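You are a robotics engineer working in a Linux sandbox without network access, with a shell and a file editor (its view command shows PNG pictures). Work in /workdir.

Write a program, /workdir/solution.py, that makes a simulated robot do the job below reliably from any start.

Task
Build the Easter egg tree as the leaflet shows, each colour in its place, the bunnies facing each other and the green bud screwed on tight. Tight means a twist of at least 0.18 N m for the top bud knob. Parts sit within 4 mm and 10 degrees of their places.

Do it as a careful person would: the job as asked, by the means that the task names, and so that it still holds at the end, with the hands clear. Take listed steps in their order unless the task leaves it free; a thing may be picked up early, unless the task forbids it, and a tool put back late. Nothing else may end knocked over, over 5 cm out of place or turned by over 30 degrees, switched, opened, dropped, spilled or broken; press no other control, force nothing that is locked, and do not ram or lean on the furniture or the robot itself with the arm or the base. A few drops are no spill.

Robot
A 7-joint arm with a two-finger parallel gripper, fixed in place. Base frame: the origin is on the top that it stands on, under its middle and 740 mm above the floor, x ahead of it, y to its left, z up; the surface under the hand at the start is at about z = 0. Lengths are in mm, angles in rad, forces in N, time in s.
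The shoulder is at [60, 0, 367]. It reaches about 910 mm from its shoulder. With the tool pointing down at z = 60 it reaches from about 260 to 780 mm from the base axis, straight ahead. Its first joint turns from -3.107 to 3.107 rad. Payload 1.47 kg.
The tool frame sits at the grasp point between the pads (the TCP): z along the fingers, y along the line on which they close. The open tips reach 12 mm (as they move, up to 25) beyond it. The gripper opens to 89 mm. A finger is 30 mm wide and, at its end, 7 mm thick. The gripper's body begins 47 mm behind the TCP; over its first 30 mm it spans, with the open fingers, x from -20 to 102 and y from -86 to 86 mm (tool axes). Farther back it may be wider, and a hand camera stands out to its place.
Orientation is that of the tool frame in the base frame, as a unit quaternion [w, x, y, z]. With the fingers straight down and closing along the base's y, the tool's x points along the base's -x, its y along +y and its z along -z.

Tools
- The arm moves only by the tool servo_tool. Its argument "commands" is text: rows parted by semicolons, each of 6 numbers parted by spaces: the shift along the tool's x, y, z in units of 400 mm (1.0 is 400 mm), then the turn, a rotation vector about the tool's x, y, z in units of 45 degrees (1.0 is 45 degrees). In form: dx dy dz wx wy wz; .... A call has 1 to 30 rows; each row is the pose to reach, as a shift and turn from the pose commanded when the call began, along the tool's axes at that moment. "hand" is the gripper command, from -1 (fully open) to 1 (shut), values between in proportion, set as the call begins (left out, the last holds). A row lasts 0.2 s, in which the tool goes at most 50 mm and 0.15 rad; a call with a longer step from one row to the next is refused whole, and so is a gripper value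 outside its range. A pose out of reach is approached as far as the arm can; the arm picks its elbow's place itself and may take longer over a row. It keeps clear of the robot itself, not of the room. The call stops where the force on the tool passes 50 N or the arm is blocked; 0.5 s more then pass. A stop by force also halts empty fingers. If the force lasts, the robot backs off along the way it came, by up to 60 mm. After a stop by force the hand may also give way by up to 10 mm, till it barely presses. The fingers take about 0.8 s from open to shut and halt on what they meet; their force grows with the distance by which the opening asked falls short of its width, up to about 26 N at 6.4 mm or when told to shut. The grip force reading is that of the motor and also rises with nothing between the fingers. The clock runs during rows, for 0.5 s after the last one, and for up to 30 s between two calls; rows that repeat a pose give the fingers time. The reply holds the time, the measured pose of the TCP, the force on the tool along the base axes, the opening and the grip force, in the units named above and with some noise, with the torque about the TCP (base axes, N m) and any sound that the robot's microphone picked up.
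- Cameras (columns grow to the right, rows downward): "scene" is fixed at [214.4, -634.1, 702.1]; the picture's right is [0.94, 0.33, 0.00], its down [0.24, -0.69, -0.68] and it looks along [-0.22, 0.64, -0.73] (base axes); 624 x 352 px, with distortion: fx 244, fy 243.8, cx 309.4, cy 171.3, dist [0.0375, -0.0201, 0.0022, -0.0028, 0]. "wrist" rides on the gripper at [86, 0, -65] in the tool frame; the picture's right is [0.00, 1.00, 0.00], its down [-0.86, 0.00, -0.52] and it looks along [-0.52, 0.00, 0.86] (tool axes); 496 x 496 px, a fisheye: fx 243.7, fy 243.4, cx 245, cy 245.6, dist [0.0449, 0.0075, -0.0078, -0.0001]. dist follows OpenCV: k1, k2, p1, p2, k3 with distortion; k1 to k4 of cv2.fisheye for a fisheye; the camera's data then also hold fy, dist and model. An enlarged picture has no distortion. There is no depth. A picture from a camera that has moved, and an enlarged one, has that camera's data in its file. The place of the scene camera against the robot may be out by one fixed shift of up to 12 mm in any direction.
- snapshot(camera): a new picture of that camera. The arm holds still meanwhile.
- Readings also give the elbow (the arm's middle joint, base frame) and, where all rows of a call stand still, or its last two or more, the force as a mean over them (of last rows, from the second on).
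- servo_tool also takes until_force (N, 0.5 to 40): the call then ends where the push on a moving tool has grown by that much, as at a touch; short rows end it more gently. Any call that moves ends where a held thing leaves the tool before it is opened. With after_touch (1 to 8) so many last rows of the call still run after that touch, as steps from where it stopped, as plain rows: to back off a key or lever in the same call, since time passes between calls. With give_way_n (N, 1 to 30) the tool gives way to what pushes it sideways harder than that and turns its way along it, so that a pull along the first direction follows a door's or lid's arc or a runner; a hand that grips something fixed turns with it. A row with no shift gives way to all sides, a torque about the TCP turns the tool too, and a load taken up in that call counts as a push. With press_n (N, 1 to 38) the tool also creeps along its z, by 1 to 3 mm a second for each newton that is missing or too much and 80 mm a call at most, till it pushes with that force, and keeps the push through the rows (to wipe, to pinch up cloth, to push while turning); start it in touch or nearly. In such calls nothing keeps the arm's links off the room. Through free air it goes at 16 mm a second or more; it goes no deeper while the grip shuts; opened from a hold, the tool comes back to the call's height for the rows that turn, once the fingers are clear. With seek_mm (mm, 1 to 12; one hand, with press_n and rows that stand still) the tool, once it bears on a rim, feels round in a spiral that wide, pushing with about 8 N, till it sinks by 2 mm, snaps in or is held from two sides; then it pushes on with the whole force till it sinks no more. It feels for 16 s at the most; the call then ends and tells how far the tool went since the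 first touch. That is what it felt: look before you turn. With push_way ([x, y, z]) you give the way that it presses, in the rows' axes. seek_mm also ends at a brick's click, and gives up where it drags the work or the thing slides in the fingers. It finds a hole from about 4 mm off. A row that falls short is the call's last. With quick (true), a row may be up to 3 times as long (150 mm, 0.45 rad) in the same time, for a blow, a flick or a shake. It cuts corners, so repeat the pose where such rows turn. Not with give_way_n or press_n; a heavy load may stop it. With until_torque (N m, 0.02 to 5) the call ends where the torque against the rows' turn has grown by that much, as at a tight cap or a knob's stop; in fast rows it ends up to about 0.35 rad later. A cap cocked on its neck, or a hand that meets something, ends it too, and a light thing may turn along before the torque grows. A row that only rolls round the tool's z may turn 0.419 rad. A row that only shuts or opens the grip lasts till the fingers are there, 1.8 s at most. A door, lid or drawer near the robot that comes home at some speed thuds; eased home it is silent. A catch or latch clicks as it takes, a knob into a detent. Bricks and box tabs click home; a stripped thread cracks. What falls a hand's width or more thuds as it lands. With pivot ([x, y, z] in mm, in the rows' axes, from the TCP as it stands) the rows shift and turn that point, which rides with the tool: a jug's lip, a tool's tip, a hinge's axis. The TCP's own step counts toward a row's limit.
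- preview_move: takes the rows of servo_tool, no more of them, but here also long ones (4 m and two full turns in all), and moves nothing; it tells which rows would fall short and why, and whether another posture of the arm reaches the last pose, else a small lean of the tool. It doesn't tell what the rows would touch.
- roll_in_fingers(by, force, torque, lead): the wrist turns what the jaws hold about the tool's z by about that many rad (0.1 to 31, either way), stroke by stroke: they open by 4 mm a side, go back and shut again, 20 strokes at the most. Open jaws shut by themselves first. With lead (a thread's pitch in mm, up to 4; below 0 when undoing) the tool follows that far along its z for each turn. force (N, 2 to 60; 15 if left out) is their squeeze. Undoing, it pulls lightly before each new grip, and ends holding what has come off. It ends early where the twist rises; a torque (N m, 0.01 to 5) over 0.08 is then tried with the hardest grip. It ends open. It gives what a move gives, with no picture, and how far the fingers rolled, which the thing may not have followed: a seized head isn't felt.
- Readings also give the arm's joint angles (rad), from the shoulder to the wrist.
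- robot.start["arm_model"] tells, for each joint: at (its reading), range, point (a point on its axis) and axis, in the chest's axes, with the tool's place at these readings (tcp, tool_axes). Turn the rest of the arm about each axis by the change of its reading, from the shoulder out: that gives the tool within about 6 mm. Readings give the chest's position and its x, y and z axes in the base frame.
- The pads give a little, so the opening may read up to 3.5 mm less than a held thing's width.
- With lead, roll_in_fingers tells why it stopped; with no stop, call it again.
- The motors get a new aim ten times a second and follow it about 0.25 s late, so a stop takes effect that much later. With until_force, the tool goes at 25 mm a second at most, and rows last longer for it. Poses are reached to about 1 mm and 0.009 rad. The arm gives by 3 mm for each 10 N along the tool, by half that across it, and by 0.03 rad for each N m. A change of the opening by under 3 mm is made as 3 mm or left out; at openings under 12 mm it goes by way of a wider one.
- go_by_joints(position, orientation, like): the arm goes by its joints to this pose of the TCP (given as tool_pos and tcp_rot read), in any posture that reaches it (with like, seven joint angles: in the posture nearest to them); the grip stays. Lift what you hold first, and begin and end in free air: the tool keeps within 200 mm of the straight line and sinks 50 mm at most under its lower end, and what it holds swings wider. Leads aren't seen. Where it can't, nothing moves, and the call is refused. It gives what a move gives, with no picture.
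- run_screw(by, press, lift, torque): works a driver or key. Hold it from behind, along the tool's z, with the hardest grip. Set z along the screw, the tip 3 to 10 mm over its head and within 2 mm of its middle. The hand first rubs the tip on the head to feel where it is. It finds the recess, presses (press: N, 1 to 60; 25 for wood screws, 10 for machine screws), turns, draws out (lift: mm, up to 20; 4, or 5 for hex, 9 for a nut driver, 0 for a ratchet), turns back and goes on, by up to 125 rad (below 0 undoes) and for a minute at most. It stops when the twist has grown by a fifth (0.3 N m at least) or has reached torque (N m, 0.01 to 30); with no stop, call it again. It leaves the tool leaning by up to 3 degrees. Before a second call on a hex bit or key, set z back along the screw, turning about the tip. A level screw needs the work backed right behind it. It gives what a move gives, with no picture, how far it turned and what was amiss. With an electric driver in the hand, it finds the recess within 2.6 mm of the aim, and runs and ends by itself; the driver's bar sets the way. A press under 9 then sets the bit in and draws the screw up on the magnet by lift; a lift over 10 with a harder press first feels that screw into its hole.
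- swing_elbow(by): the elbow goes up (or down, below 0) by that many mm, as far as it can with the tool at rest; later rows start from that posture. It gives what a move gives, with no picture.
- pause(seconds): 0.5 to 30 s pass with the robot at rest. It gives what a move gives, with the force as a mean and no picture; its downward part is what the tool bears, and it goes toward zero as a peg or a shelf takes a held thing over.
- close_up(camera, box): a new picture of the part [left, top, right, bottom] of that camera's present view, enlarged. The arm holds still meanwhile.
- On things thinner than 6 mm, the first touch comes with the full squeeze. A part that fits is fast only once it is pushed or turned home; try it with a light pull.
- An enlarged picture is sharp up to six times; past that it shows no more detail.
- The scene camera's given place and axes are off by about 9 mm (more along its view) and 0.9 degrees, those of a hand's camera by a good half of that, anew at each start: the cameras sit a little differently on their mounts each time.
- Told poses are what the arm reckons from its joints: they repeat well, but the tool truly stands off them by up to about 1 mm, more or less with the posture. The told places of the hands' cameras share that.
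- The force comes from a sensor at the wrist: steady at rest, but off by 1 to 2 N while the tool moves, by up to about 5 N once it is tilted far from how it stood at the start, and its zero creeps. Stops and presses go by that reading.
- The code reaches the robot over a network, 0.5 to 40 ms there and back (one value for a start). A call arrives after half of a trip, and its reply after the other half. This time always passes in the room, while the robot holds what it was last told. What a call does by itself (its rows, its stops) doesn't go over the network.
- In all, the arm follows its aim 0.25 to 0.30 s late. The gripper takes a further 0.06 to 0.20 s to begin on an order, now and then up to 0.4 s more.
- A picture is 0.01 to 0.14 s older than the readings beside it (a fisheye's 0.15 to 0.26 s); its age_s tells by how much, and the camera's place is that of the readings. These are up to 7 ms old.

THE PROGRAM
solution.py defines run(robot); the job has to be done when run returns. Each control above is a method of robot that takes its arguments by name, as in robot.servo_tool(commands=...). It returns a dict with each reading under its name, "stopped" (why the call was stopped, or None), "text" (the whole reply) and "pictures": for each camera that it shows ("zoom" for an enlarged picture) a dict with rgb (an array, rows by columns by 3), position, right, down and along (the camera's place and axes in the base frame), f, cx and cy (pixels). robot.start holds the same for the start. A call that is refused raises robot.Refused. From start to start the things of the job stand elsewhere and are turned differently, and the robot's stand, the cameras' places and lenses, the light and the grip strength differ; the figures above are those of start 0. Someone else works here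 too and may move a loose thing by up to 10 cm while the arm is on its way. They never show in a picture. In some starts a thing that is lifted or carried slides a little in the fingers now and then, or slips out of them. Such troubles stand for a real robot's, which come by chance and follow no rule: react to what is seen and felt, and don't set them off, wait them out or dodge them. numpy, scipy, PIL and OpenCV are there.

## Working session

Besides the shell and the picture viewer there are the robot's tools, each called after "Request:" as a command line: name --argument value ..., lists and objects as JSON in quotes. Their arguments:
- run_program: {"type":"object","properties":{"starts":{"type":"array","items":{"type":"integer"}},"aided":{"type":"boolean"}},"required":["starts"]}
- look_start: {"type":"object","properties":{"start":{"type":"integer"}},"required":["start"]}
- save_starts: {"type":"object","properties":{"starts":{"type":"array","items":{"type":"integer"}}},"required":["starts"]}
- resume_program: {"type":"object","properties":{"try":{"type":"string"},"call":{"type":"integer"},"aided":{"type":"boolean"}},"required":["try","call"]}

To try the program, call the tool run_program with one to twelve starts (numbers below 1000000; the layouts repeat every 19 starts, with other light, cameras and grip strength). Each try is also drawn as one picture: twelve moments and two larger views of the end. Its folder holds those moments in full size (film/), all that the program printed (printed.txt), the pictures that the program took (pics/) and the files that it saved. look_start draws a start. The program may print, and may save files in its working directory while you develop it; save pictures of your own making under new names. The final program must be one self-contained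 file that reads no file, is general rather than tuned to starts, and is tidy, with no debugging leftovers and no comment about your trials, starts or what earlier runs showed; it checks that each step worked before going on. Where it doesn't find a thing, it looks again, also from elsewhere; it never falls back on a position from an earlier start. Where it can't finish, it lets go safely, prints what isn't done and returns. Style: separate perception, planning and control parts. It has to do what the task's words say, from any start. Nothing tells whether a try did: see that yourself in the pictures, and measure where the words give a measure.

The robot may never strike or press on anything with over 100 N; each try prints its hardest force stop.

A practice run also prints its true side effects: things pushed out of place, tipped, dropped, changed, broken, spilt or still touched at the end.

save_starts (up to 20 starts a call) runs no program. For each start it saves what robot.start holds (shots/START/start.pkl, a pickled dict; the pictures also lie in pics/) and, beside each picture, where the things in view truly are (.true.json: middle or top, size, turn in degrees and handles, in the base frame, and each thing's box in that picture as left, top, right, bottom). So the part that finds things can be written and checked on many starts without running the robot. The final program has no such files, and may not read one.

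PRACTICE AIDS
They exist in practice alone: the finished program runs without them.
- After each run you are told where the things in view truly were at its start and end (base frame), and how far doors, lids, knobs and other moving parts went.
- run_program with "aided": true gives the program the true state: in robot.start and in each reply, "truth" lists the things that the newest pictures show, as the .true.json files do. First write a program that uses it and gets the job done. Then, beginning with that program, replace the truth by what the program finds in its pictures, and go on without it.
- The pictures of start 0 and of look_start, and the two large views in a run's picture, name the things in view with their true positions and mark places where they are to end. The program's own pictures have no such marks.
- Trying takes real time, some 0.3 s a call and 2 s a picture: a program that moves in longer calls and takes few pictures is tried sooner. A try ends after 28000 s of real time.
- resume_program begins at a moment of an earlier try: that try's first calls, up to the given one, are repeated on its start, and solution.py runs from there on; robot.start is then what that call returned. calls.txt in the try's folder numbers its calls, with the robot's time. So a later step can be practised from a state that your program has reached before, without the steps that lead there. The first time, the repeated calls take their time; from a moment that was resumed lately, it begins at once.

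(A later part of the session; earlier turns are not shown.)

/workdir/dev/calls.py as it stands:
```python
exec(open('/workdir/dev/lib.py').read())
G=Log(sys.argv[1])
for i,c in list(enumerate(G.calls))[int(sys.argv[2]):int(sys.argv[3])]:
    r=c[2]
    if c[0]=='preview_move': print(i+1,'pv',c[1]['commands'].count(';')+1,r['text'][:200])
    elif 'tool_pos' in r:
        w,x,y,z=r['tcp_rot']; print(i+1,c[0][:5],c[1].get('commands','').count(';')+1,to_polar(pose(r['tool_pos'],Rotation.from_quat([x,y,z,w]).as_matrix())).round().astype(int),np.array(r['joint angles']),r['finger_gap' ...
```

```bash
cd /workdir; sed -n '/^\[\(1[4-9]\|2[0-3]\)[0-9]\]/p' runs/066_start143/notes.txt | cut -c1-130 | head -60; sed -n '/^\[\(1[0-3]\)[0-9]\]/p' runs/066_start146/notes.txt | grep -v "sits\|presence" | cut -c1-130 | head -40;  sed -n '/^\[\(39\|4[0-2]\)[0-9]\]/p' runs/066_start143/notes.txt | cut -c1-130 | head -20; python3 dev/calls.py 066_start143 408 430 | cut -c1-200
```

```text
[140]  #78 attempt bud [ 0.1 -0.  -0.1  0.  -0.3  0.2] s0.86 
[140]  #79 attempt bud [ 0.  -0.  -0.2 -0.  -0.9  0.2] s0.82 
[140] taken gap 30.8 
[143]  #80 attempt bud [-0.  0. -0.  0. -0.  0.] s0.85 
[143]  #81 attempt bud [ 0.1  0.  -0.2  0.1 -0.9  0. ] s0.85 
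[146] feel 2.5 True [ 503.1 -168.1   32.7] [0.4, -0.6, 0.0] 
[148] PUT DOWN bud
[152] plan tulip  c7.9 hold (0, 0, 23.7) [-36 462  39  51 -25] [-17 170  53  66 -25] 
[157]  #82 locate tulip [-1.5 -1.  -0.  -0.1  0.1  0. ] s0.88 
[163]  #83 locate tulip [ 0.2 -0.   0.3 -0.1  0.2  0. ] s0.88 
[166]  #84 attempt tulip [-0.2 -0.   0.   0.2 -0.4 -0. ] s0.86 
[166]  #85 attempt tulip [-0.7 -0.  -0.   0.2 -1.2  0. ] s0.84 
[166] taken gap 32.0 
[169] swing_elbow None [222.7 -50.2 268.8]  
[170]  #86 stand_is_gone stand [-0.5 -0.7 -0.8 -0.   0.  -0.1] s0.99 
[175]  #87 attempt tulip [-0. -0.  0. -0. -0. -0.] s0.88 
[175]  #88 attempt tulip [-0.2 -0.2 -0.1  0.1 -0.9 -0. ] s0.87 
[175]  #89 track_stand stand [ 0.9 -0.1  0.1  0.  -0.1 -0.1] s0.97 
[178]  #90 attempt tulip [ 0. -0.  0. -0. -0. -0.] s0.91 
[178]  #91 attempt tulip [ 0.3 -0.1  0.   0.2 -0.  -0. ] s0.90 
[178]  #92 track_stand stand [ 0.   0.1 -0.1 -0.  -0.   0. ] s0.95 
[184] feel 3 True [223.5 -50.8  63.4] [0.3, 1.1, 1.1] 
[185] feel 5 True [223.6 -50.8  63.3] [0.1, 1.0, 1.4] 
[187] feel 5 True [222.1 -51.8  64.7] [0.0, 0.8, 0.9] 
[189] feel 5 True [223.4 -51.8  63.9] [0.2, 0.9, 0.6] 
[191] feel 5 True [224.2 -51.   62.9] [-0.1, 1.0, 0.9] 
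[193] feel 5 True [224.  -50.   62.5] [0.1, 0.8, 1.8] 
[195] feel 5 True [223.1 -50.3  63.2] [0.7, 1.7, 1.9] 
[197] feel 5 True [223.  -50.7  63.7] [0.0, 0.8, 0.7] 
[199] feel 5 True [222.5 -52.   64.3] [0.6, 0.8, 1.1] 
[201] feel 5 True [223.1 -52.7  64.5] [0.1, 0.8, 1.0] 
[203] feel 5 True [224.2 -52.8  64.9] [-0.5, 1.5, 0.7] 
[205] feel 5 True [224.1 -51.2  63.1] [-0.4, 0.6, 1.0] 
[207] feel 5 True [225.9 -51.4  64.8] [-0.7, 0.4, 1.7] 
[209] feel 5 True [224.  -49.1  62. ] [-0.2, 0.8, 1.7] 
[211] feel 5 True [223.8 -48.7  62.2] [0.5, 0.8, 1.7] 
[213] feel 5 True [222.9 -49.5  62.7] [0.6, 0.5, 0.7] 
[215] feel 5 True [221.4 -50.   63.4] [0.2, 0.9, 1.5] 
[217] feel 5 True [221.8 -51.5  63.7] [0.3, 0.8, 1.6] 
[219] feel 5 True [222.  -53.2  64. ] [0.1, 1.0, 1.6] 
[221] feel 5 True [224.1 -48.8  62.3] [-1.4, -1.4, 3.0] 
[223] feel 5 True [221.7 -53.9  64.9] [0.8, 0.8, 0.8] 
[225] feel 5 True [225.6 -48.5  64.3] [-0.8, 0.3, 0.9] 
[225] TROUBLE in insert the tulip found no way in
[232]  #93 attempt tulip [-0.  0. -0.  0.  0.  0.] s0.25 
[232]  #94 attempt tulip [-0.2  0.3 -3.4  1.3 -5.3  0. ] s0.47 
[232]  #95 attempt tulip [-1.   0.  -2.5 -0.9 -2.9 -0.1] s0.36 
[232]  #96 attempt tulip [-1.   0.4 -3.6  1.1  2.8  0.1] s0.46 
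[232]  #97 attempt tulip [-0.3  0.3 -3.3  1.5 -5.2  0.1] s0.50 
[232]  #98 attempt tulip [ 1.3  0.3 -3.3  2.  -9.  -0. ] s0.50 
[232]  #99 attempt tulip [ 1.1 -0.  -1.9  0.6 -1.9 -0.1] s0.43 
[232]  #100 attempt tulip [-1.5  0.5 -1.   0.2  3.1  0. ] s0.50 
[232]  #101 attempt tulip [-1.6  0.6  0.2  0.2 -3.7  0. ] s0.55 
[232]  #102 attempt tulip [2.7 0.2 0.7 1.8 0.7 0. ] s0.50 
[232]  #103 attempt tulip [ 3.5  0.2  0.1  1.9 -6.5 -0.1] s0.52 
[232]  #104 attempt tulip [-0.1 -0.1  1.7  0.6 -0.9 -0.1] s0.43 
[232]  #105 attempt tulip [-1.8  0.2  2.2 -0.2 -2.8 -0.1] s0.48 
[232]  #106 attempt tulip [ 1.5  0.2 -1.1  1.1 -5.3  0.1] s0.53 
[232]  #107 attempt tulip [  1.6   0.3  -0.8   1.  -11.7   0.1] s0.41 
[232]  #108 attempt tulip [-0.7  0.3 -2.1  1.  -5.7 -0. ] s0.40 
[101]  #2 calibrate stand [ 0.6  0.2  1.6  0.  -0.1 -0. ] s0.98 
[101]  #6 confirm long branch [-0.2  0.2 -1.3 -1.8 -0.1 -0. ] s0.88 
[101]  #8 confirm long branch [-0.8  2.5 -5.8 25.7  0.9  0.1] s0.94 !
[101]  #10 confirm long branch [-0.   0.1 -0.3 -1.  -0.1  0. ] s0.51 !
[101]  #12 confirm long branch [-0.4  0.1 -1.9  0.6  0.   0. ] s0.54 !
[101]  #15 confirm medium branch [-0.1  0.4 -3.5  0.4  1.7  0. ] s0.88 !
[101]  #17 confirm medium branch [ 0.1  0.1 -4.3  2.4 -0.5  0.1] s0.81 !
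[101]  #20 confirm short branch [ -0.5  -0.3  -7.4 -10.    2.3  -0.2] s0.85 !
[101]  #22 confirm short branch [-1.1  2.6 -5.5 28.3  8.2 -0.1] s0.95 !
[101]  #24 confirm short branch [ -3.4   3.7 -11.2 -27.7  -9.4  -0.1] s0.85 !
[101]  #26 confirm short branch [ -5.8   7.   -6.7 -39.6 -13.1   0.2] s0.77 !
[101]  #29 confirm white bunny [-0.5 -0.5  2.6 -1.7  0.7  0.5] s0.53 !
[101]  #31 confirm white bunny [ 0.8 -1.6 -7.   1.1  0.4  1.5] s0.45 !
[101]  #34 confirm brown bunny [ 0.2 -0.3 -3.8  0.1 -0.1 -0.3] s0.55 !
[101]  #36 confirm brown bunny [-0.2 -0.2 -0.6  5.6 -2.7 -0.3] s0.39 !
[101]  #41 confirm short sleeve [ 0.2  0.2 -1.2  0.3  1.8 -1.1] s0.58 !
[101]  #47 confirm bud [-0.5  2.4 -2.9 -6.3 -6.1 -7. ] s0.47 !
[101]  #54 confirm pink egg [-0.2 -0.3  1.1 -2.8 -0.9  0. ] s0.63 !
[101]  #60 confirm blue egg [-2.2  3.2 -2.2 32.2 18.5 -1.6] s0.83 !
[101]  #65 confirm yellow egg [ 0.7 -0.1 -1.4  3.8 15.   0.6] s0.78 
[101]  #69 confirm yellow egg [ -1.3   0.6   2.9   8.5  60.4 -11.1] s0.90 !
[101]  #72 confirm purple egg [-0.4  2.1 -1.5 27.4 13.9  7.8] s0.80 !
[101]  #77 confirm purple egg [  0.7  -1.8  -1.9 -41.9 -21.3  -2.5] s0.81 !
[101] LOOKED mount [-3.7  2.9  9.   0.1 -0.1  0.1] found 19 of 19 ['bud']
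[105] plan tulip  c7.8 hold (0, 0, 23.7) [-44 526  40  -1 -25] [ -1 178  53  56 -25] 
[111]  #78 locate tulip [ 0.5  0.1 -0.5  0.1  0.1 -0. ] s0.89 
[117]  #79 locate tulip [ 0.1 -0.2  0.1  0.1  0.1  0. ] s0.87 
[120]  #80 attempt tulip [-0.1  0.   0.3 -0.  -0.3  0. ] s0.87 
[120]  #81 attempt tulip [-0.5  0.1  0.2 -0.  -1.1  0. ] s0.85 
[120] taken gap 31.9 
[124] swing_elbow None [238.3  -4.2 269.2]  
[125]  #82 stand_is_gone stand [ 0.   0.5 -0.3  0.   0.  -0.1] s0.99 
[130]  #83 attempt tulip [ 0. -0.  0.  0. -0. -0.] s0.48 
[130]  #84 attempt tulip [-0.6 -0.3  0.8  5.1 -1.8  0. ] s0.83 
[130] SLID tulip 1.3 mm 5.4 deg s0.73
[130]  #85 track_stand stand [-0.1 -0.1  0.3  0.   0.  -0. ] s0.99 
[135]  #86 attempt tulip [ 0.  0.  0.  0. -0.  0.] s0.85 
[135]  #87 attempt tulip [-0.1 -0.   0.5  0.7  1.3 -0. ] s0.89 
[138] feel 2.5 True [ 509.  -376.8   38.4] [-0.3, 0.0, 0.3] 
[390] go_by_joints None [ 282.5 -251.8  292.9]  
[391] go_by_joints None [ 281.  -235.4  253.7]  
[392] go_by_joints None [ 294.4 -228.6  267.4]  
[393] go_by_joints None [ 303.  -238.3  319.9]  
[394] go_by_joints None [ 296.7 -250.6  379.5]  
[398] plan white bunny  c12.5 hold (3, 0, 36) [-42 417  49 -29  12] [ -3 168  63 -98  12] !
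[403]  #282 locate white bunny [-1.1 -0.4  0.1 -0.1 -0.  -0.7] s0.86 
[406]  #283 locate white bunny [-0.1  0.1 -0.  -0.1  0.   0. ] s0.89 
[409]  #284 attempt white bunny [-0.1  0.  -0.1  0.1 -0.2  0.1] s0.92 
[409]  #285 attempt white bunny [-0.2  0.1  0.   0.1 -0.3  0.3] s0.91 
[409] taken gap 14.4 
[429] TROUBLE in build there is no free route
410 pv 6 would fall short: row 6 (row 6: the arm would meet the robot's body; short by 81.0 mm and 0.0 rad; another posture of the arm reaches the last pose)
411 pv 6 would fall short: row 6 (row 6: the arm would meet the robot's body; short by 81.0 mm and 0.0 rad; another posture of the arm reaches the last pose)
412 pv 7 would fall short: row 7 (row 7: the arm would meet the robot's body; short by 81.0 mm and 0.0 rad; another posture of the arm reaches the last pose)
413 pv 7 would fall short: row 7 (row 7: the arm would meet the robot's body; short by 81.0 mm and 0.0 rad; another posture of the arm reaches the last pose)
414 pv 7 would fall short: row 7 (row 7: the arm would meet the robot's body; short by 81.0 mm and 0.0 rad; another posture of the arm reaches the last pose)
415 pv 7 would fall short: row 7 (row 7: the arm would meet the robot's body; short by 81.0 mm and 0.0 rad; another posture of the arm reaches the last pose)
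416 pv 7 would fall short: row 6 (row 6: the arm would meet the robot's body; short by 44.0 mm and 0.0 rad; another posture of the arm reaches the last pose)
417 pv 8 would fall short: row 6 (row 6: the arm would meet the robot's body; short by 6.0 mm and 0.0 rad; another posture of the arm reaches the last pose)
418 pv 7 would fall short: row 6 (row 6: the arm would meet the robot's body; short by 44.0 mm and 0.0 rad; another posture of the arm reaches the last pose)
419 pv 8 would fall short: row 6 (row 6: the arm would meet the robot's body; short by 8.0 mm and 0.0 rad; another posture of the arm reaches the last pose)
420 pv 8 would fall short: row 7 (row 7: the arm would meet the robot's body; short by 44.0 mm and 0.0 rad; another posture of the arm reaches the last pose)
421 pv 8 would fall short: row 6 (row 6: the arm would meet the robot's body; short by 7.0 mm and 0.0 rad; another posture of the arm reaches the last pose)
422 pv 2 every row is in reach
423 servo 13 [-42 401 380 -30  12   0] [-0.74 -0.4   0.06  2.33 -0.11  1.04  0.63] 14.4 [-0.4, 0.2, 0.3] 
424 pv 6 would fall short: row 5 (row 5: the arm would meet the robot's body; short by 46.0 mm and 0.0 rad; another posture of the arm reaches the last pose)
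425 pv 6 would fall short: row 4 (row 4: the arm would meet the robot's body; short by 9.0 mm and 0.0 rad; another posture of the arm reaches the last pose)
426 pv 7 would fall short: row 6 (row 6: the arm would meet the robot's body; short by 46.0 mm and 0.0 rad; another posture of the arm reaches the last pose)
427 pv 7 would fall short: row 5 (row 5: the arm would meet the robot's body; short by 10.0 mm and 0.0 rad; another posture of the arm reaches the last pose)
428 pv 7 would fall short: row 6 (row 6: the arm would meet the robot's body; short by 46.0 mm and 0.0 rad; another posture of the arm reaches the last pose)
429 pv 7 would fall short: row 5 (row 5: the arm would meet the robot's body; short by 10.0 mm and 0.0 rad; another posture of the arm reaches the last pose)
430 pv 4 every row is in reach
```

```bash
cd /workdir && wc -l src/* && cat dev/make.py && ls
```

```text
   175 src/a_geometry.py
   198 src/b_kit.py
   779 src/c_perception.py
   735 src/d_planning.py
   257 src/e_control.py
   476 src/f_job.py
  2620 total
"""make.py [final] | [resume RUN CALL] [hook FILE]"""
import glob,sys,pickle,numpy as np
a=sys.argv[1:]; s=''.join(open(f).read() for f in sorted(glob.glob('/workdir/src/[a-f]_*.py')))
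if 'final' not in a:
    res='None'
    if 'resume' in a:
        i=a.index('resume'); L=pickle.load(open(sorted(glob.glob(f'/workdir/runs/{a[i+1]}*/log.pkl'))[0],'rb')); print(sorted(L['states']))
        res='__import__("pickle").loads(%r)'%pickle.dumps(L['states'][int(a[i+2])])
    s+='\nRESUME = '+res+'\nDEV_HOOK = lambda job: job.run()\n'+open('/workdir/dev/suffix.py').read()
    if 'hook' in a: s+=open(a[a.index('hook')+1]).read()
compile(s,'solution.py','exec'); open('/workdir/solution.py','w').write(s)
dev
pics
runs
shots
solution.py
src
start0
tmp
```

```bash
cd /workdir && cat src/a_geometry.py src/b_kit.py
```

```text
"""Builds the Easter egg tree with one arm and the camera on its hand.

Sections: geometry, the kit, perception, planning, control, and the job itself.
Lengths are in mm and angles in degrees unless a name says otherwise; poses are 4 x 4 matrices.
"""
import contextlib
import functools
import itertools
from collections import Counter
from dataclasses import dataclass, field

import cv2
import numpy as np
from scipy.spatial.transform import Rotation

# ======================================================================================
# Geometry
# ======================================================================================

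inv = np.linalg.inv
norm = np.linalg.norm


def pose(position=(0, 0, 0), rotation=None):
    matrix = np.eye(4)
    matrix[:3, 3] = position
    if rotation is not None:
        matrix[:3, :3] = rotation
    return matrix


def shift(x=0.0, y=0.0, z=0.0):
    return pose((x, y, z))


def turn(axis, angle):
    i, j = {"x": (1, 2), "y": (2, 0), "z": (0, 1)}[axis]
    matrix = np.eye(4)
    matrix[i, i] = matrix[j, j] = np.cos(np.radians(angle))
    matrix[j, i] = np.sin(np.radians(angle))
    matrix[i, j] = -matrix[j, i]
    return matrix


def from_vector(v):
    """The pose for a shift and a rotation vector (rad)."""
    return pose(v[:3], Rotation.from_rotvec(v[3:]).as_matrix())


def to_vector(matrix):
    return np.r_[matrix[:3, 3], Rotation.from_matrix(matrix[:3, :3]).as_rotvec()]


def apply(matrix, points):
    return np.asarray(points, float) @ matrix[:3, :3].T + matrix[:3, 3]


def unit(v):
    return v / (norm(v, axis=-1, keepdims=True) + 1e-12)


def wrap(angle):
    return (angle + 180) % 360 - 180


def heading(v):
    return np.degrees(np.arctan2(v[1], v[0]))


def alike(a, b):
    """Whether two poses are about the same."""
    change = to_vector(inv(a) @ b)
    return norm(change[:3]) < 10 and np.degrees(norm(change[3:])) < 10


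def circle(radius, centre=(0, 0), n=32):
    a = np.arange(n) * 2 * np.pi / n
    return np.c_[np.cos(a), np.sin(a)] * radius + centre


def rectangle(length, width, centre=(0, 0), corner=0.0):
    signs = np.array([[1, 1], [-1, 1], [-1, -1], [1, -1]])
    corners = signs * [length / 2 - corner, width / 2 - corner] + centre
    if not corner:
        return corners
    arcs = (np.arange(4)[:, None] + np.linspace(0, 1, 7)) * np.pi / 2
    return (corners[:, None] + corner * np.dstack([np.cos(arcs), np.sin(arcs)])).reshape(-1, 2)


def ellipse(x, y, a, b, angle=0.0):
    return circle(1, n=28) * [a, b] @ turn("z", angle)[:2, :2].T + [x, y]


class Solid:
    """A convex piece of one colour, lofted through rings of equally many points; true to within tolerance."""

    def __init__(self, rings, colour=None, tolerance=0.12):
        rings = np.asarray(rings, float)
        count, n, _ = rings.shape
        self.colour, self.tolerance = colour, tolerance
        self.points = points = rings.reshape(-1, 3)
        self.centre = points.mean(0)
        self.radius = norm(points - self.centre, axis=1).max()
        ring, i = np.mgrid[:count, :n]
        this, after, before = ring * n + i, ring * n + (i + 1) % n, ring * n + (i - 1) % n
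        sides = np.cross(points[after[1:]] - points[this[:-1]], points[this[1:]] - points[after[:-1]])
        cap = np.cross(rings[0], np.roll(rings[0], 1, 0)).sum(0)
        normals = unit(np.r_[sides.reshape(-1, 3), [cap, cap]])
        anchors = np.r_[points[this[:-1].ravel()], rings[[0, -1], 0]]
        self.normals = normals * np.sign(((anchors - self.centre) * normals).sum(1))[:, None]
        self.offsets = (self.normals * anchors).sum(1)
        bottom, top = (count - 1) * n, (count - 1) * n + 1
        below, above = np.where(ring == 0, bottom, this - n), np.where(ring == count - 1, top, this)
        self.edges = np.r_[np.c_[this.ravel(), after.ravel()], np.c_[this[:-1].ravel(), this[1:].ravel()]]
        self.faces = np.r_[np.c_[below.ravel(), above.ravel()], np.c_[this[:-1].ravel(), before[:-1].ravel()]]

    def outline(self, eye):
        """The ends of the edges that bound the solid as it is seen from eye."""
        front = (self.normals @ eye > self.offsets)[self.faces]
        return self.points[self.edges[front[:, 0] != front[:, 1]]]

    def hides(self, eye, points, margin):
        """Which of the points lie in or behind the solid, grown by margin."""
        rays, to_centre = points - eye, self.centre - eye
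        along = np.clip(rays @ to_centre / (rays * rays).sum(1), 0, 1)
        near = norm(along[:, None] * rays - to_centre, axis=1) < self.radius + 2 * margin
        if near.any():
            rate = rays[near] @ self.normals.T + 1e-9
            crossing = (self.offsets + margin - self.normals @ eye) / rate
            near[near] = np.where(rate < 0, crossing, 0).max(1) < np.where(rate > 0, crossing, 1).min(1).clip(max=1)
        return near


class Rim:
    """The edge of an opening that is darker than the face round it; it faces +z, or -z with side -1."""

    colour, tolerance, dark = None, 0.12, True

    def __init__(self, polygon, z, side=1):
        self.points = np.c_[polygon, np.full(len(polygon), z)]
        self.centre, self.side = self.points.mean(0), side

    def outline(self, eye):
        seen = self.side * unit(eye - self.centre)[2] > 0.15
        return np.stack([self.points, np.roll(self.points, 1, 0)], 1)[: len(self.points) * seen]


class Bore:
    """A round hole right through a part, along z: its near edge shows, and its far edge where one can look through."""

    colour, tolerance, dark = None, 0.12, False

    def __init__(self, radius, low, high):
        self.radius, self.rims = radius, [Rim(circle(radius), high), Rim(circle(radius), low, -1)]
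        self.centre = np.array([0, 0, (low + high) / 2])

    def outline(self, eye):
        near, far = self.rims if eye[2] > self.centre[2] else self.rims[::-1]
        ends, far_ends = near.outline(eye), np.stack([far.points, np.roll(far.points, 1, 0)], 1)
        if not len(ends):
            return ends
        in_mouth = eye + (far_ends - eye) * (near.centre[2] - eye[2]) / (far.centre[2] - eye[2])
        return np.r_[ends, far_ends[(norm(in_mouth[..., :2], axis=2) < self.radius - 0.5).all(1)]]


def prism(polygon, low, high, colour=None, bevel=0.0, frame=np.eye(4), tolerance=0.12):
    """A polygon drawn out along the z of frame, with bevelled edges if asked for."""
    middle, half = (polygon.max(0) + polygon.min(0)) / 2, np.ptp(polygon, axis=0) / 2
    levels = [(low, bevel), (low + bevel, 0), (high - bevel, 0), (high, bevel)] if bevel else [(low, 0), (high, 0)]
    rings = [np.c_[middle + (polygon - middle) * (1 - inset / half), np.full(len(polygon), z)] for z, inset in levels]
    return Solid(apply(frame, rings), colour, tolerance)


def lathe(profile, colour=None, centre=(0, 0), n=32, tolerance=0.12):
    return Solid([np.c_[circle(r, centre, n), np.full(n, z)] for r, z in profile], colour, tolerance)


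# ======================================================================================
# The kit, the leaflet's plan and the shape of the robot
# ======================================================================================

UPRIGHT = np.eye(4)
SIDEWAYS = turn("x", 90)  # draws a polygon in x and z out along y

STAND_TOP, POST_TOP, STUD_TOP = 22.0, 180.0, 194.0
POST, POST_WIDTH = (0.0, 20.0), 12.0
SLOT_X, RECESS_X, FRONT_ROW_Y = 90.0, 43.0, -34.0
SOCKET_DEPTH = 8.0
BRANCH_THICKNESS, PEG_TOP = 12.0, 23.0
ROCKING = 2.5  # how far a branch tips to either side on the post till the bud clamps it
THREAD_LEAD, THREAD_LENGTH = 1.25, 8.0
PLACE_TOLERANCE, ANGLE_TOLERANCE, TIGHT_TORQUE = 4.0, 10.0, 0.18


@dataclass(eq=False)
class Block:
    """An upright box with rounded corners, in its own frame: what the planner keeps clear of."""

    frame: np.ndarray
    half: np.ndarray
    corner: float = 0.0


def block(length, width, low, high, centre=(0, 0), corner=0.0):
    return Block(shift(*centre, (low + high) / 2), np.array([length, width, high - low]) / 2, corner)


def column(radius, low, high, centre=(0, 0)):
    return block(2 * radius, 2 * radius, low, high, centre, radius)


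@dataclass(eq=False)
class Kind:
    """A kind of thing. Its frame has the origin under its middle, and z up as it stands."""

    name: str
    colour: str
    solids: list
    blocks: list = field(default_factory=list)
    rims: list = field(default_factory=list)
    period: int = 0  # the turn about z after which it is the same again; 0 if it is round
    lying: list = field(default_factory=list)  # the turns that lay it down in its other ways of resting

    def __post_init__(self):
        self.points = np.vstack([solid.points for solid in self.solids])
        self.centre = (self.points.max(0) + self.points.min(0)) / 2
        self.radius = norm(self.points - self.centre, axis=1).max()

    def attitudes(self, propped=False):
        """The turns that give its ways of resting on level ground, or also those of leaning on something."""
        found = [UPRIGHT, *self.lying]
        if propped and not self.period:
            found += [turn("y", angle) for angle in (20, 40, 60, 120, 140, 160, 179)]
        elif propped and self.period == 360:
            found += [turn(axis, angle) @ side for side in self.lying[:2] for axis in "xy" for angle in (-55, -28, 28, 55)]
        return found

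    def resting(self, attitude):
        """The pose in which it rests in that attitude on z = 0, with its middle over the origin."""
        x, y, _ = apply(attitude, self.centre)
        return shift(-x, -y, -apply(attitude, self.points)[:, 2].min()) @ attitude


def egg_kind(colour):
    t = np.linspace(np.arccos(1 - 3.65 / 22.63), np.pi - 0.08, 18)
    z = -np.cos(t)
    profile = np.c_[16.1 * np.sin(t) * (1 - 0.14 * z - 0.02 * z * z), (z + 1) * 22.63 - 3.65]
    return Kind(colour + " egg", colour, [lathe(profile, colour)],
                [column(16.2, 0, 31), column(11, 31, 41.5)], lying=[turn("y", 98)])


def sleeve_kind(name, height):
    wall = lathe([(12.5, 0), (14, 1.5), (14, height - 1.5), (12.5, height)], "brown")
    return Kind(name, "brown", [wall], [column(14, 0, height)], [Bore(9, 1.5, height - 1.5)], lying=[turn("y", 90)])


def branch_kind(name, length, pegs):
    places = [(side * x, 0) for x in pegs for side in (-1, 1)]
    peg = [(3, BRANCH_THICKNESS), (3, PEG_TOP - 1.2), (2, PEG_TOP)]
    solids = [prism(rectangle(length, 28, corner=12), 0, BRANCH_THICKNESS, "white", bevel=0.6)]
    solids += [lathe(peg, "timber", place, 12) for place in places]
    blocks = [block(length, 28, 0, BRANCH_THICKNESS, corner=12)] + [column(3, 0, PEG_TOP, place) for place in places]
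    rims = [Rim(rectangle(12.6, 12.6), BRANCH_THICKNESS), Rim(rectangle(12.6, 12.6), 0, -1)]
    return Kind(name, "white", solids, blocks, rims, period=180, lying=[turn("x", 90), turn("x", 137.5)])


def bunny_kind(colour):
    pieces = [(rectangle(30, 14, (0, 7)), 7), (ellipse(-1.7, 25.7, 19.1, 16.4), 7), (ellipse(12.4, 42.5, 12.5, 9.4), 7),
              (ellipse(-20.25, 19.9, 5.4, 5.4), 4.75), (ellipse(3.25, 60.5, 3.8, 13.1, 20), 4.75),
              (ellipse(11.1, 62.7, 3.3, 12.6, -1), 4.75)]
    solids = [prism(polygon, -half, half, colour, 1.1, SIDEWAYS, 0.25) for polygon, half in pieces]
    blocks = [block(30, 14, 0, 14), block(51, 14, 12, 52), block(20, 10, 52, 76, (4.5, 0))]
    lying = [turn("x", 90), turn("x", -90), turn("y", 76.8), turn("y", -60.3), turn("y", -114.8)]
    return Kind(colour + " bunny", colour, solids, blocks, period=360, lying=lying)


EGGS = {colour: egg_kind(colour) for colour in ("blue", "pink", "yellow", "purple")}
SHORT_SLEEVE, LONG_SLEEVE = sleeve_kind("short sleeve", 22), sleeve_kind("long sleeve", 50)
LONG_BRANCH = branch_kind("long branch", 250, (60, 108))
MEDIUM_BRANCH = branch_kind("medium branch", 176, (70,))
SHORT_BRANCH = branch_kind("short branch", 144, (56,))
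BRANCHES = (LONG_BRANCH, MEDIUM_BRANCH, SHORT_BRANCH)
BUNNIES = WHITE_BUNNY, BROWN_BUNNY = bunny_kind("white"), bunny_kind("brown")
TULIP = Kind(
    "tulip", "clay",
    [lathe([(11.9, 0), (12.73, 0.86), (13.66, 21.3)], "clay"), lathe([(16.1, 21.3), (16.1, 26)], "clay"),
     lathe([(2, 26), (2, 43)], None, n=8),
     lathe([(2.5, 43), (8.1, 47), (9.1, 53), (6.6, 61)], "red", n=12, tolerance=1)],
    [column(14, 0, 22), column(16, 22, 27), column(9, 27, 61)], lying=[turn("y", 81.5), turn("y", 103)])
BUD = Kind(
    "bud", "leaf",
    [lathe([(13, 0), (14, 1), (14, 16)], "leaf"),
     lathe([(14, 16), (15.6, 22), (15.6, 32), (11, 41.4), (1.5, 52.2)], "leaf")],
    [column(15.6, 0, 40), column(10, 40, 52)], [Rim(circle(4), 0.5, -1)], lying=[turn("y", 88)])
STAND = Kind(
    "stand", "green",
    [prism(rectangle(259.6, 119.6, corner=20), 2, STAND_TOP, "green", bevel=0.3),
     prism(rectangle(POST_WIDTH, POST_WIDTH, POST, 0.9), STAND_TOP, POST_TOP, "timber"),
     lathe([(4, POST_TOP), (4, STUD_TOP - 1), (3, STUD_TOP)], "white", POST, 16)],
    [block(260, 120, 0, STAND_TOP, corner=4), block(POST_WIDTH, POST_WIDTH, 0, POST_TOP, POST), column(4, 0, STUD_TOP, POST)],
    [Rim(polygon, STAND_TOP) for side in (-1, 1) for polygon in
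     (rectangle(32, 16.1, (side * SLOT_X, FRONT_ROW_Y)), circle(14.05, (side * RECESS_X, FRONT_ROW_Y)))],
    period=360)
BARE_POST = Kind("post", "timber", STAND.solids[1:])

LEAFLET_FACE = shift(0, -103, 0) @ turn("x", -26.4)
LEAFLET = Kind(
    "leaflet", "white",
    [prism(rectangle(420, 2), 0, 297, "white", frame=LEAFLET_FACE), prism(rectangle(420, 190, (0, -8)), 0, 2, "white")],
    [Block(LEAFLET_FACE @ shift(0, 50, 148), np.array([215, 55, 154])), block(430, 120, 0, 272, (0, 80))], period=360)

FIRST_AXIS, POLE = np.array([60.0, 0.0, 0.0]), (-110.0, 170.0)
ROBOT_BASE = Kind(
    "robot base", "dark",
    [prism(rectangle(277, 348, (0.5, 44)), 72, 100), lathe([(114, 0), (114, 72)], None, n=24),
     lathe([(66, 100), (52, 420)], None, FIRST_AXIS[:2], 16), lathe([(45, 100), (30, 420)], None, POLE, 12)],
    [block(275, 346, 72, 100, (0.5, 44)), column(112, 0, 72), column(64, 100, 112, FIRST_AXIS[:2]),
     column(48, 100, 420, FIRST_AXIS[:2]), column(40, 100, 900, POLE)])

CAMERA_MOUNT = pose((86.3, 0, -64.5), np.array([[0, 1, 0], [-0.8559, 0, -0.5172], [-0.5172, 0, 0.8559]]).T)
WIDEST_GAP = 88.8


def fingertip(gap):
    """How far the fingertips reach beyond the tool's origin."""
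    return np.sqrt(55**2 - (gap / 2 - 9) ** 2) - 29.7


def fingers_kind(gap):
    """The fingers as the camera sees them; the links and the housing, without colour, only hide things."""
    tip, solids = fingertip(gap), []
    for side in (-1, 1):
        inner, frame = gap / 2, turn("x", -90) if side > 0 else turn("z", 180) @ turn("x", -90)
        solids += [prism(rectangle(29.2, 37.3, (0, 19.6 - tip), 2.6), inner, inner + 2, "dark", frame=frame),
                   prism(rectangle(32.2, 40, (0, 20 - tip), 3.7), inner + 2, inner + 6.95, "dark", frame=frame),
                   prism(rectangle(34, 26, (0, 33 - tip)), inner + 2, inner + 14, frame=frame),
                   prism(rectangle(44, 50, (0, 60 - tip)), inner - 2, inner + 50, frame=frame)]
    solids.append(prism(rectangle(56, 130, (4, 0)), -70, -44))
    return Kind("fingers", "dark", solids)


@dataclass(eq=False)
class Step:
    """One part of the leaflet: its place in the stand's frame, how far it slides in, and the step that it rests on."""

    kind: Kind
    seat: np.ndarray
    depth: float
    support: "Step" = None

    @property
    def on_post(self):
        return np.allclose(self.seat[:2, 3], POST)


def leaflet_steps():
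    steps = [Step(TULIP, shift(side * RECESS_X, FRONT_ROW_Y, STAND_TOP - SOCKET_DEPTH), SOCKET_DEPTH) for side in (-1, 1)]
    steps += [Step(kind, shift(side * SLOT_X, FRONT_ROW_Y, STAND_TOP - SOCKET_DEPTH) @ turn("z", 90 + 90 * side), SOCKET_DEPTH)
              for kind, side in ((WHITE_BUNNY, -1), (BROWN_BUNNY, 1))]
    height = STAND_TOP
    tiers = [(SHORT_SLEEVE, LONG_BRANCH, 0, {"pink": 60, "blue": 108}),
             (LONG_SLEEVE, MEDIUM_BRANCH, 90, {"yellow": 70}), (LONG_SLEEVE, SHORT_BRANCH, 0, {"purple": 56})]
    for sleeve, kind, angle, eggs in tiers:
        steps.append(Step(sleeve, shift(*POST, height), STUD_TOP - height))
        height += np.ptp(sleeve.points[:, 2])
        branch = Step(kind, shift(*POST, height) @ turn("z", angle), STUD_TOP - height)
        steps.append(branch)
        height += BRANCH_THICKNESS
        if kind is SHORT_BRANCH:
            steps.append(Step(BUD, shift(*POST, height), STUD_TOP - height))
        steps += [Step(EGGS[colour], branch.seat @ shift(side * x, 0, BRANCH_THICKNESS), PEG_TOP - BRANCH_THICKNESS, branch)
                  for colour, x in eggs.items() for side in (-1, 1)]
    return steps
```

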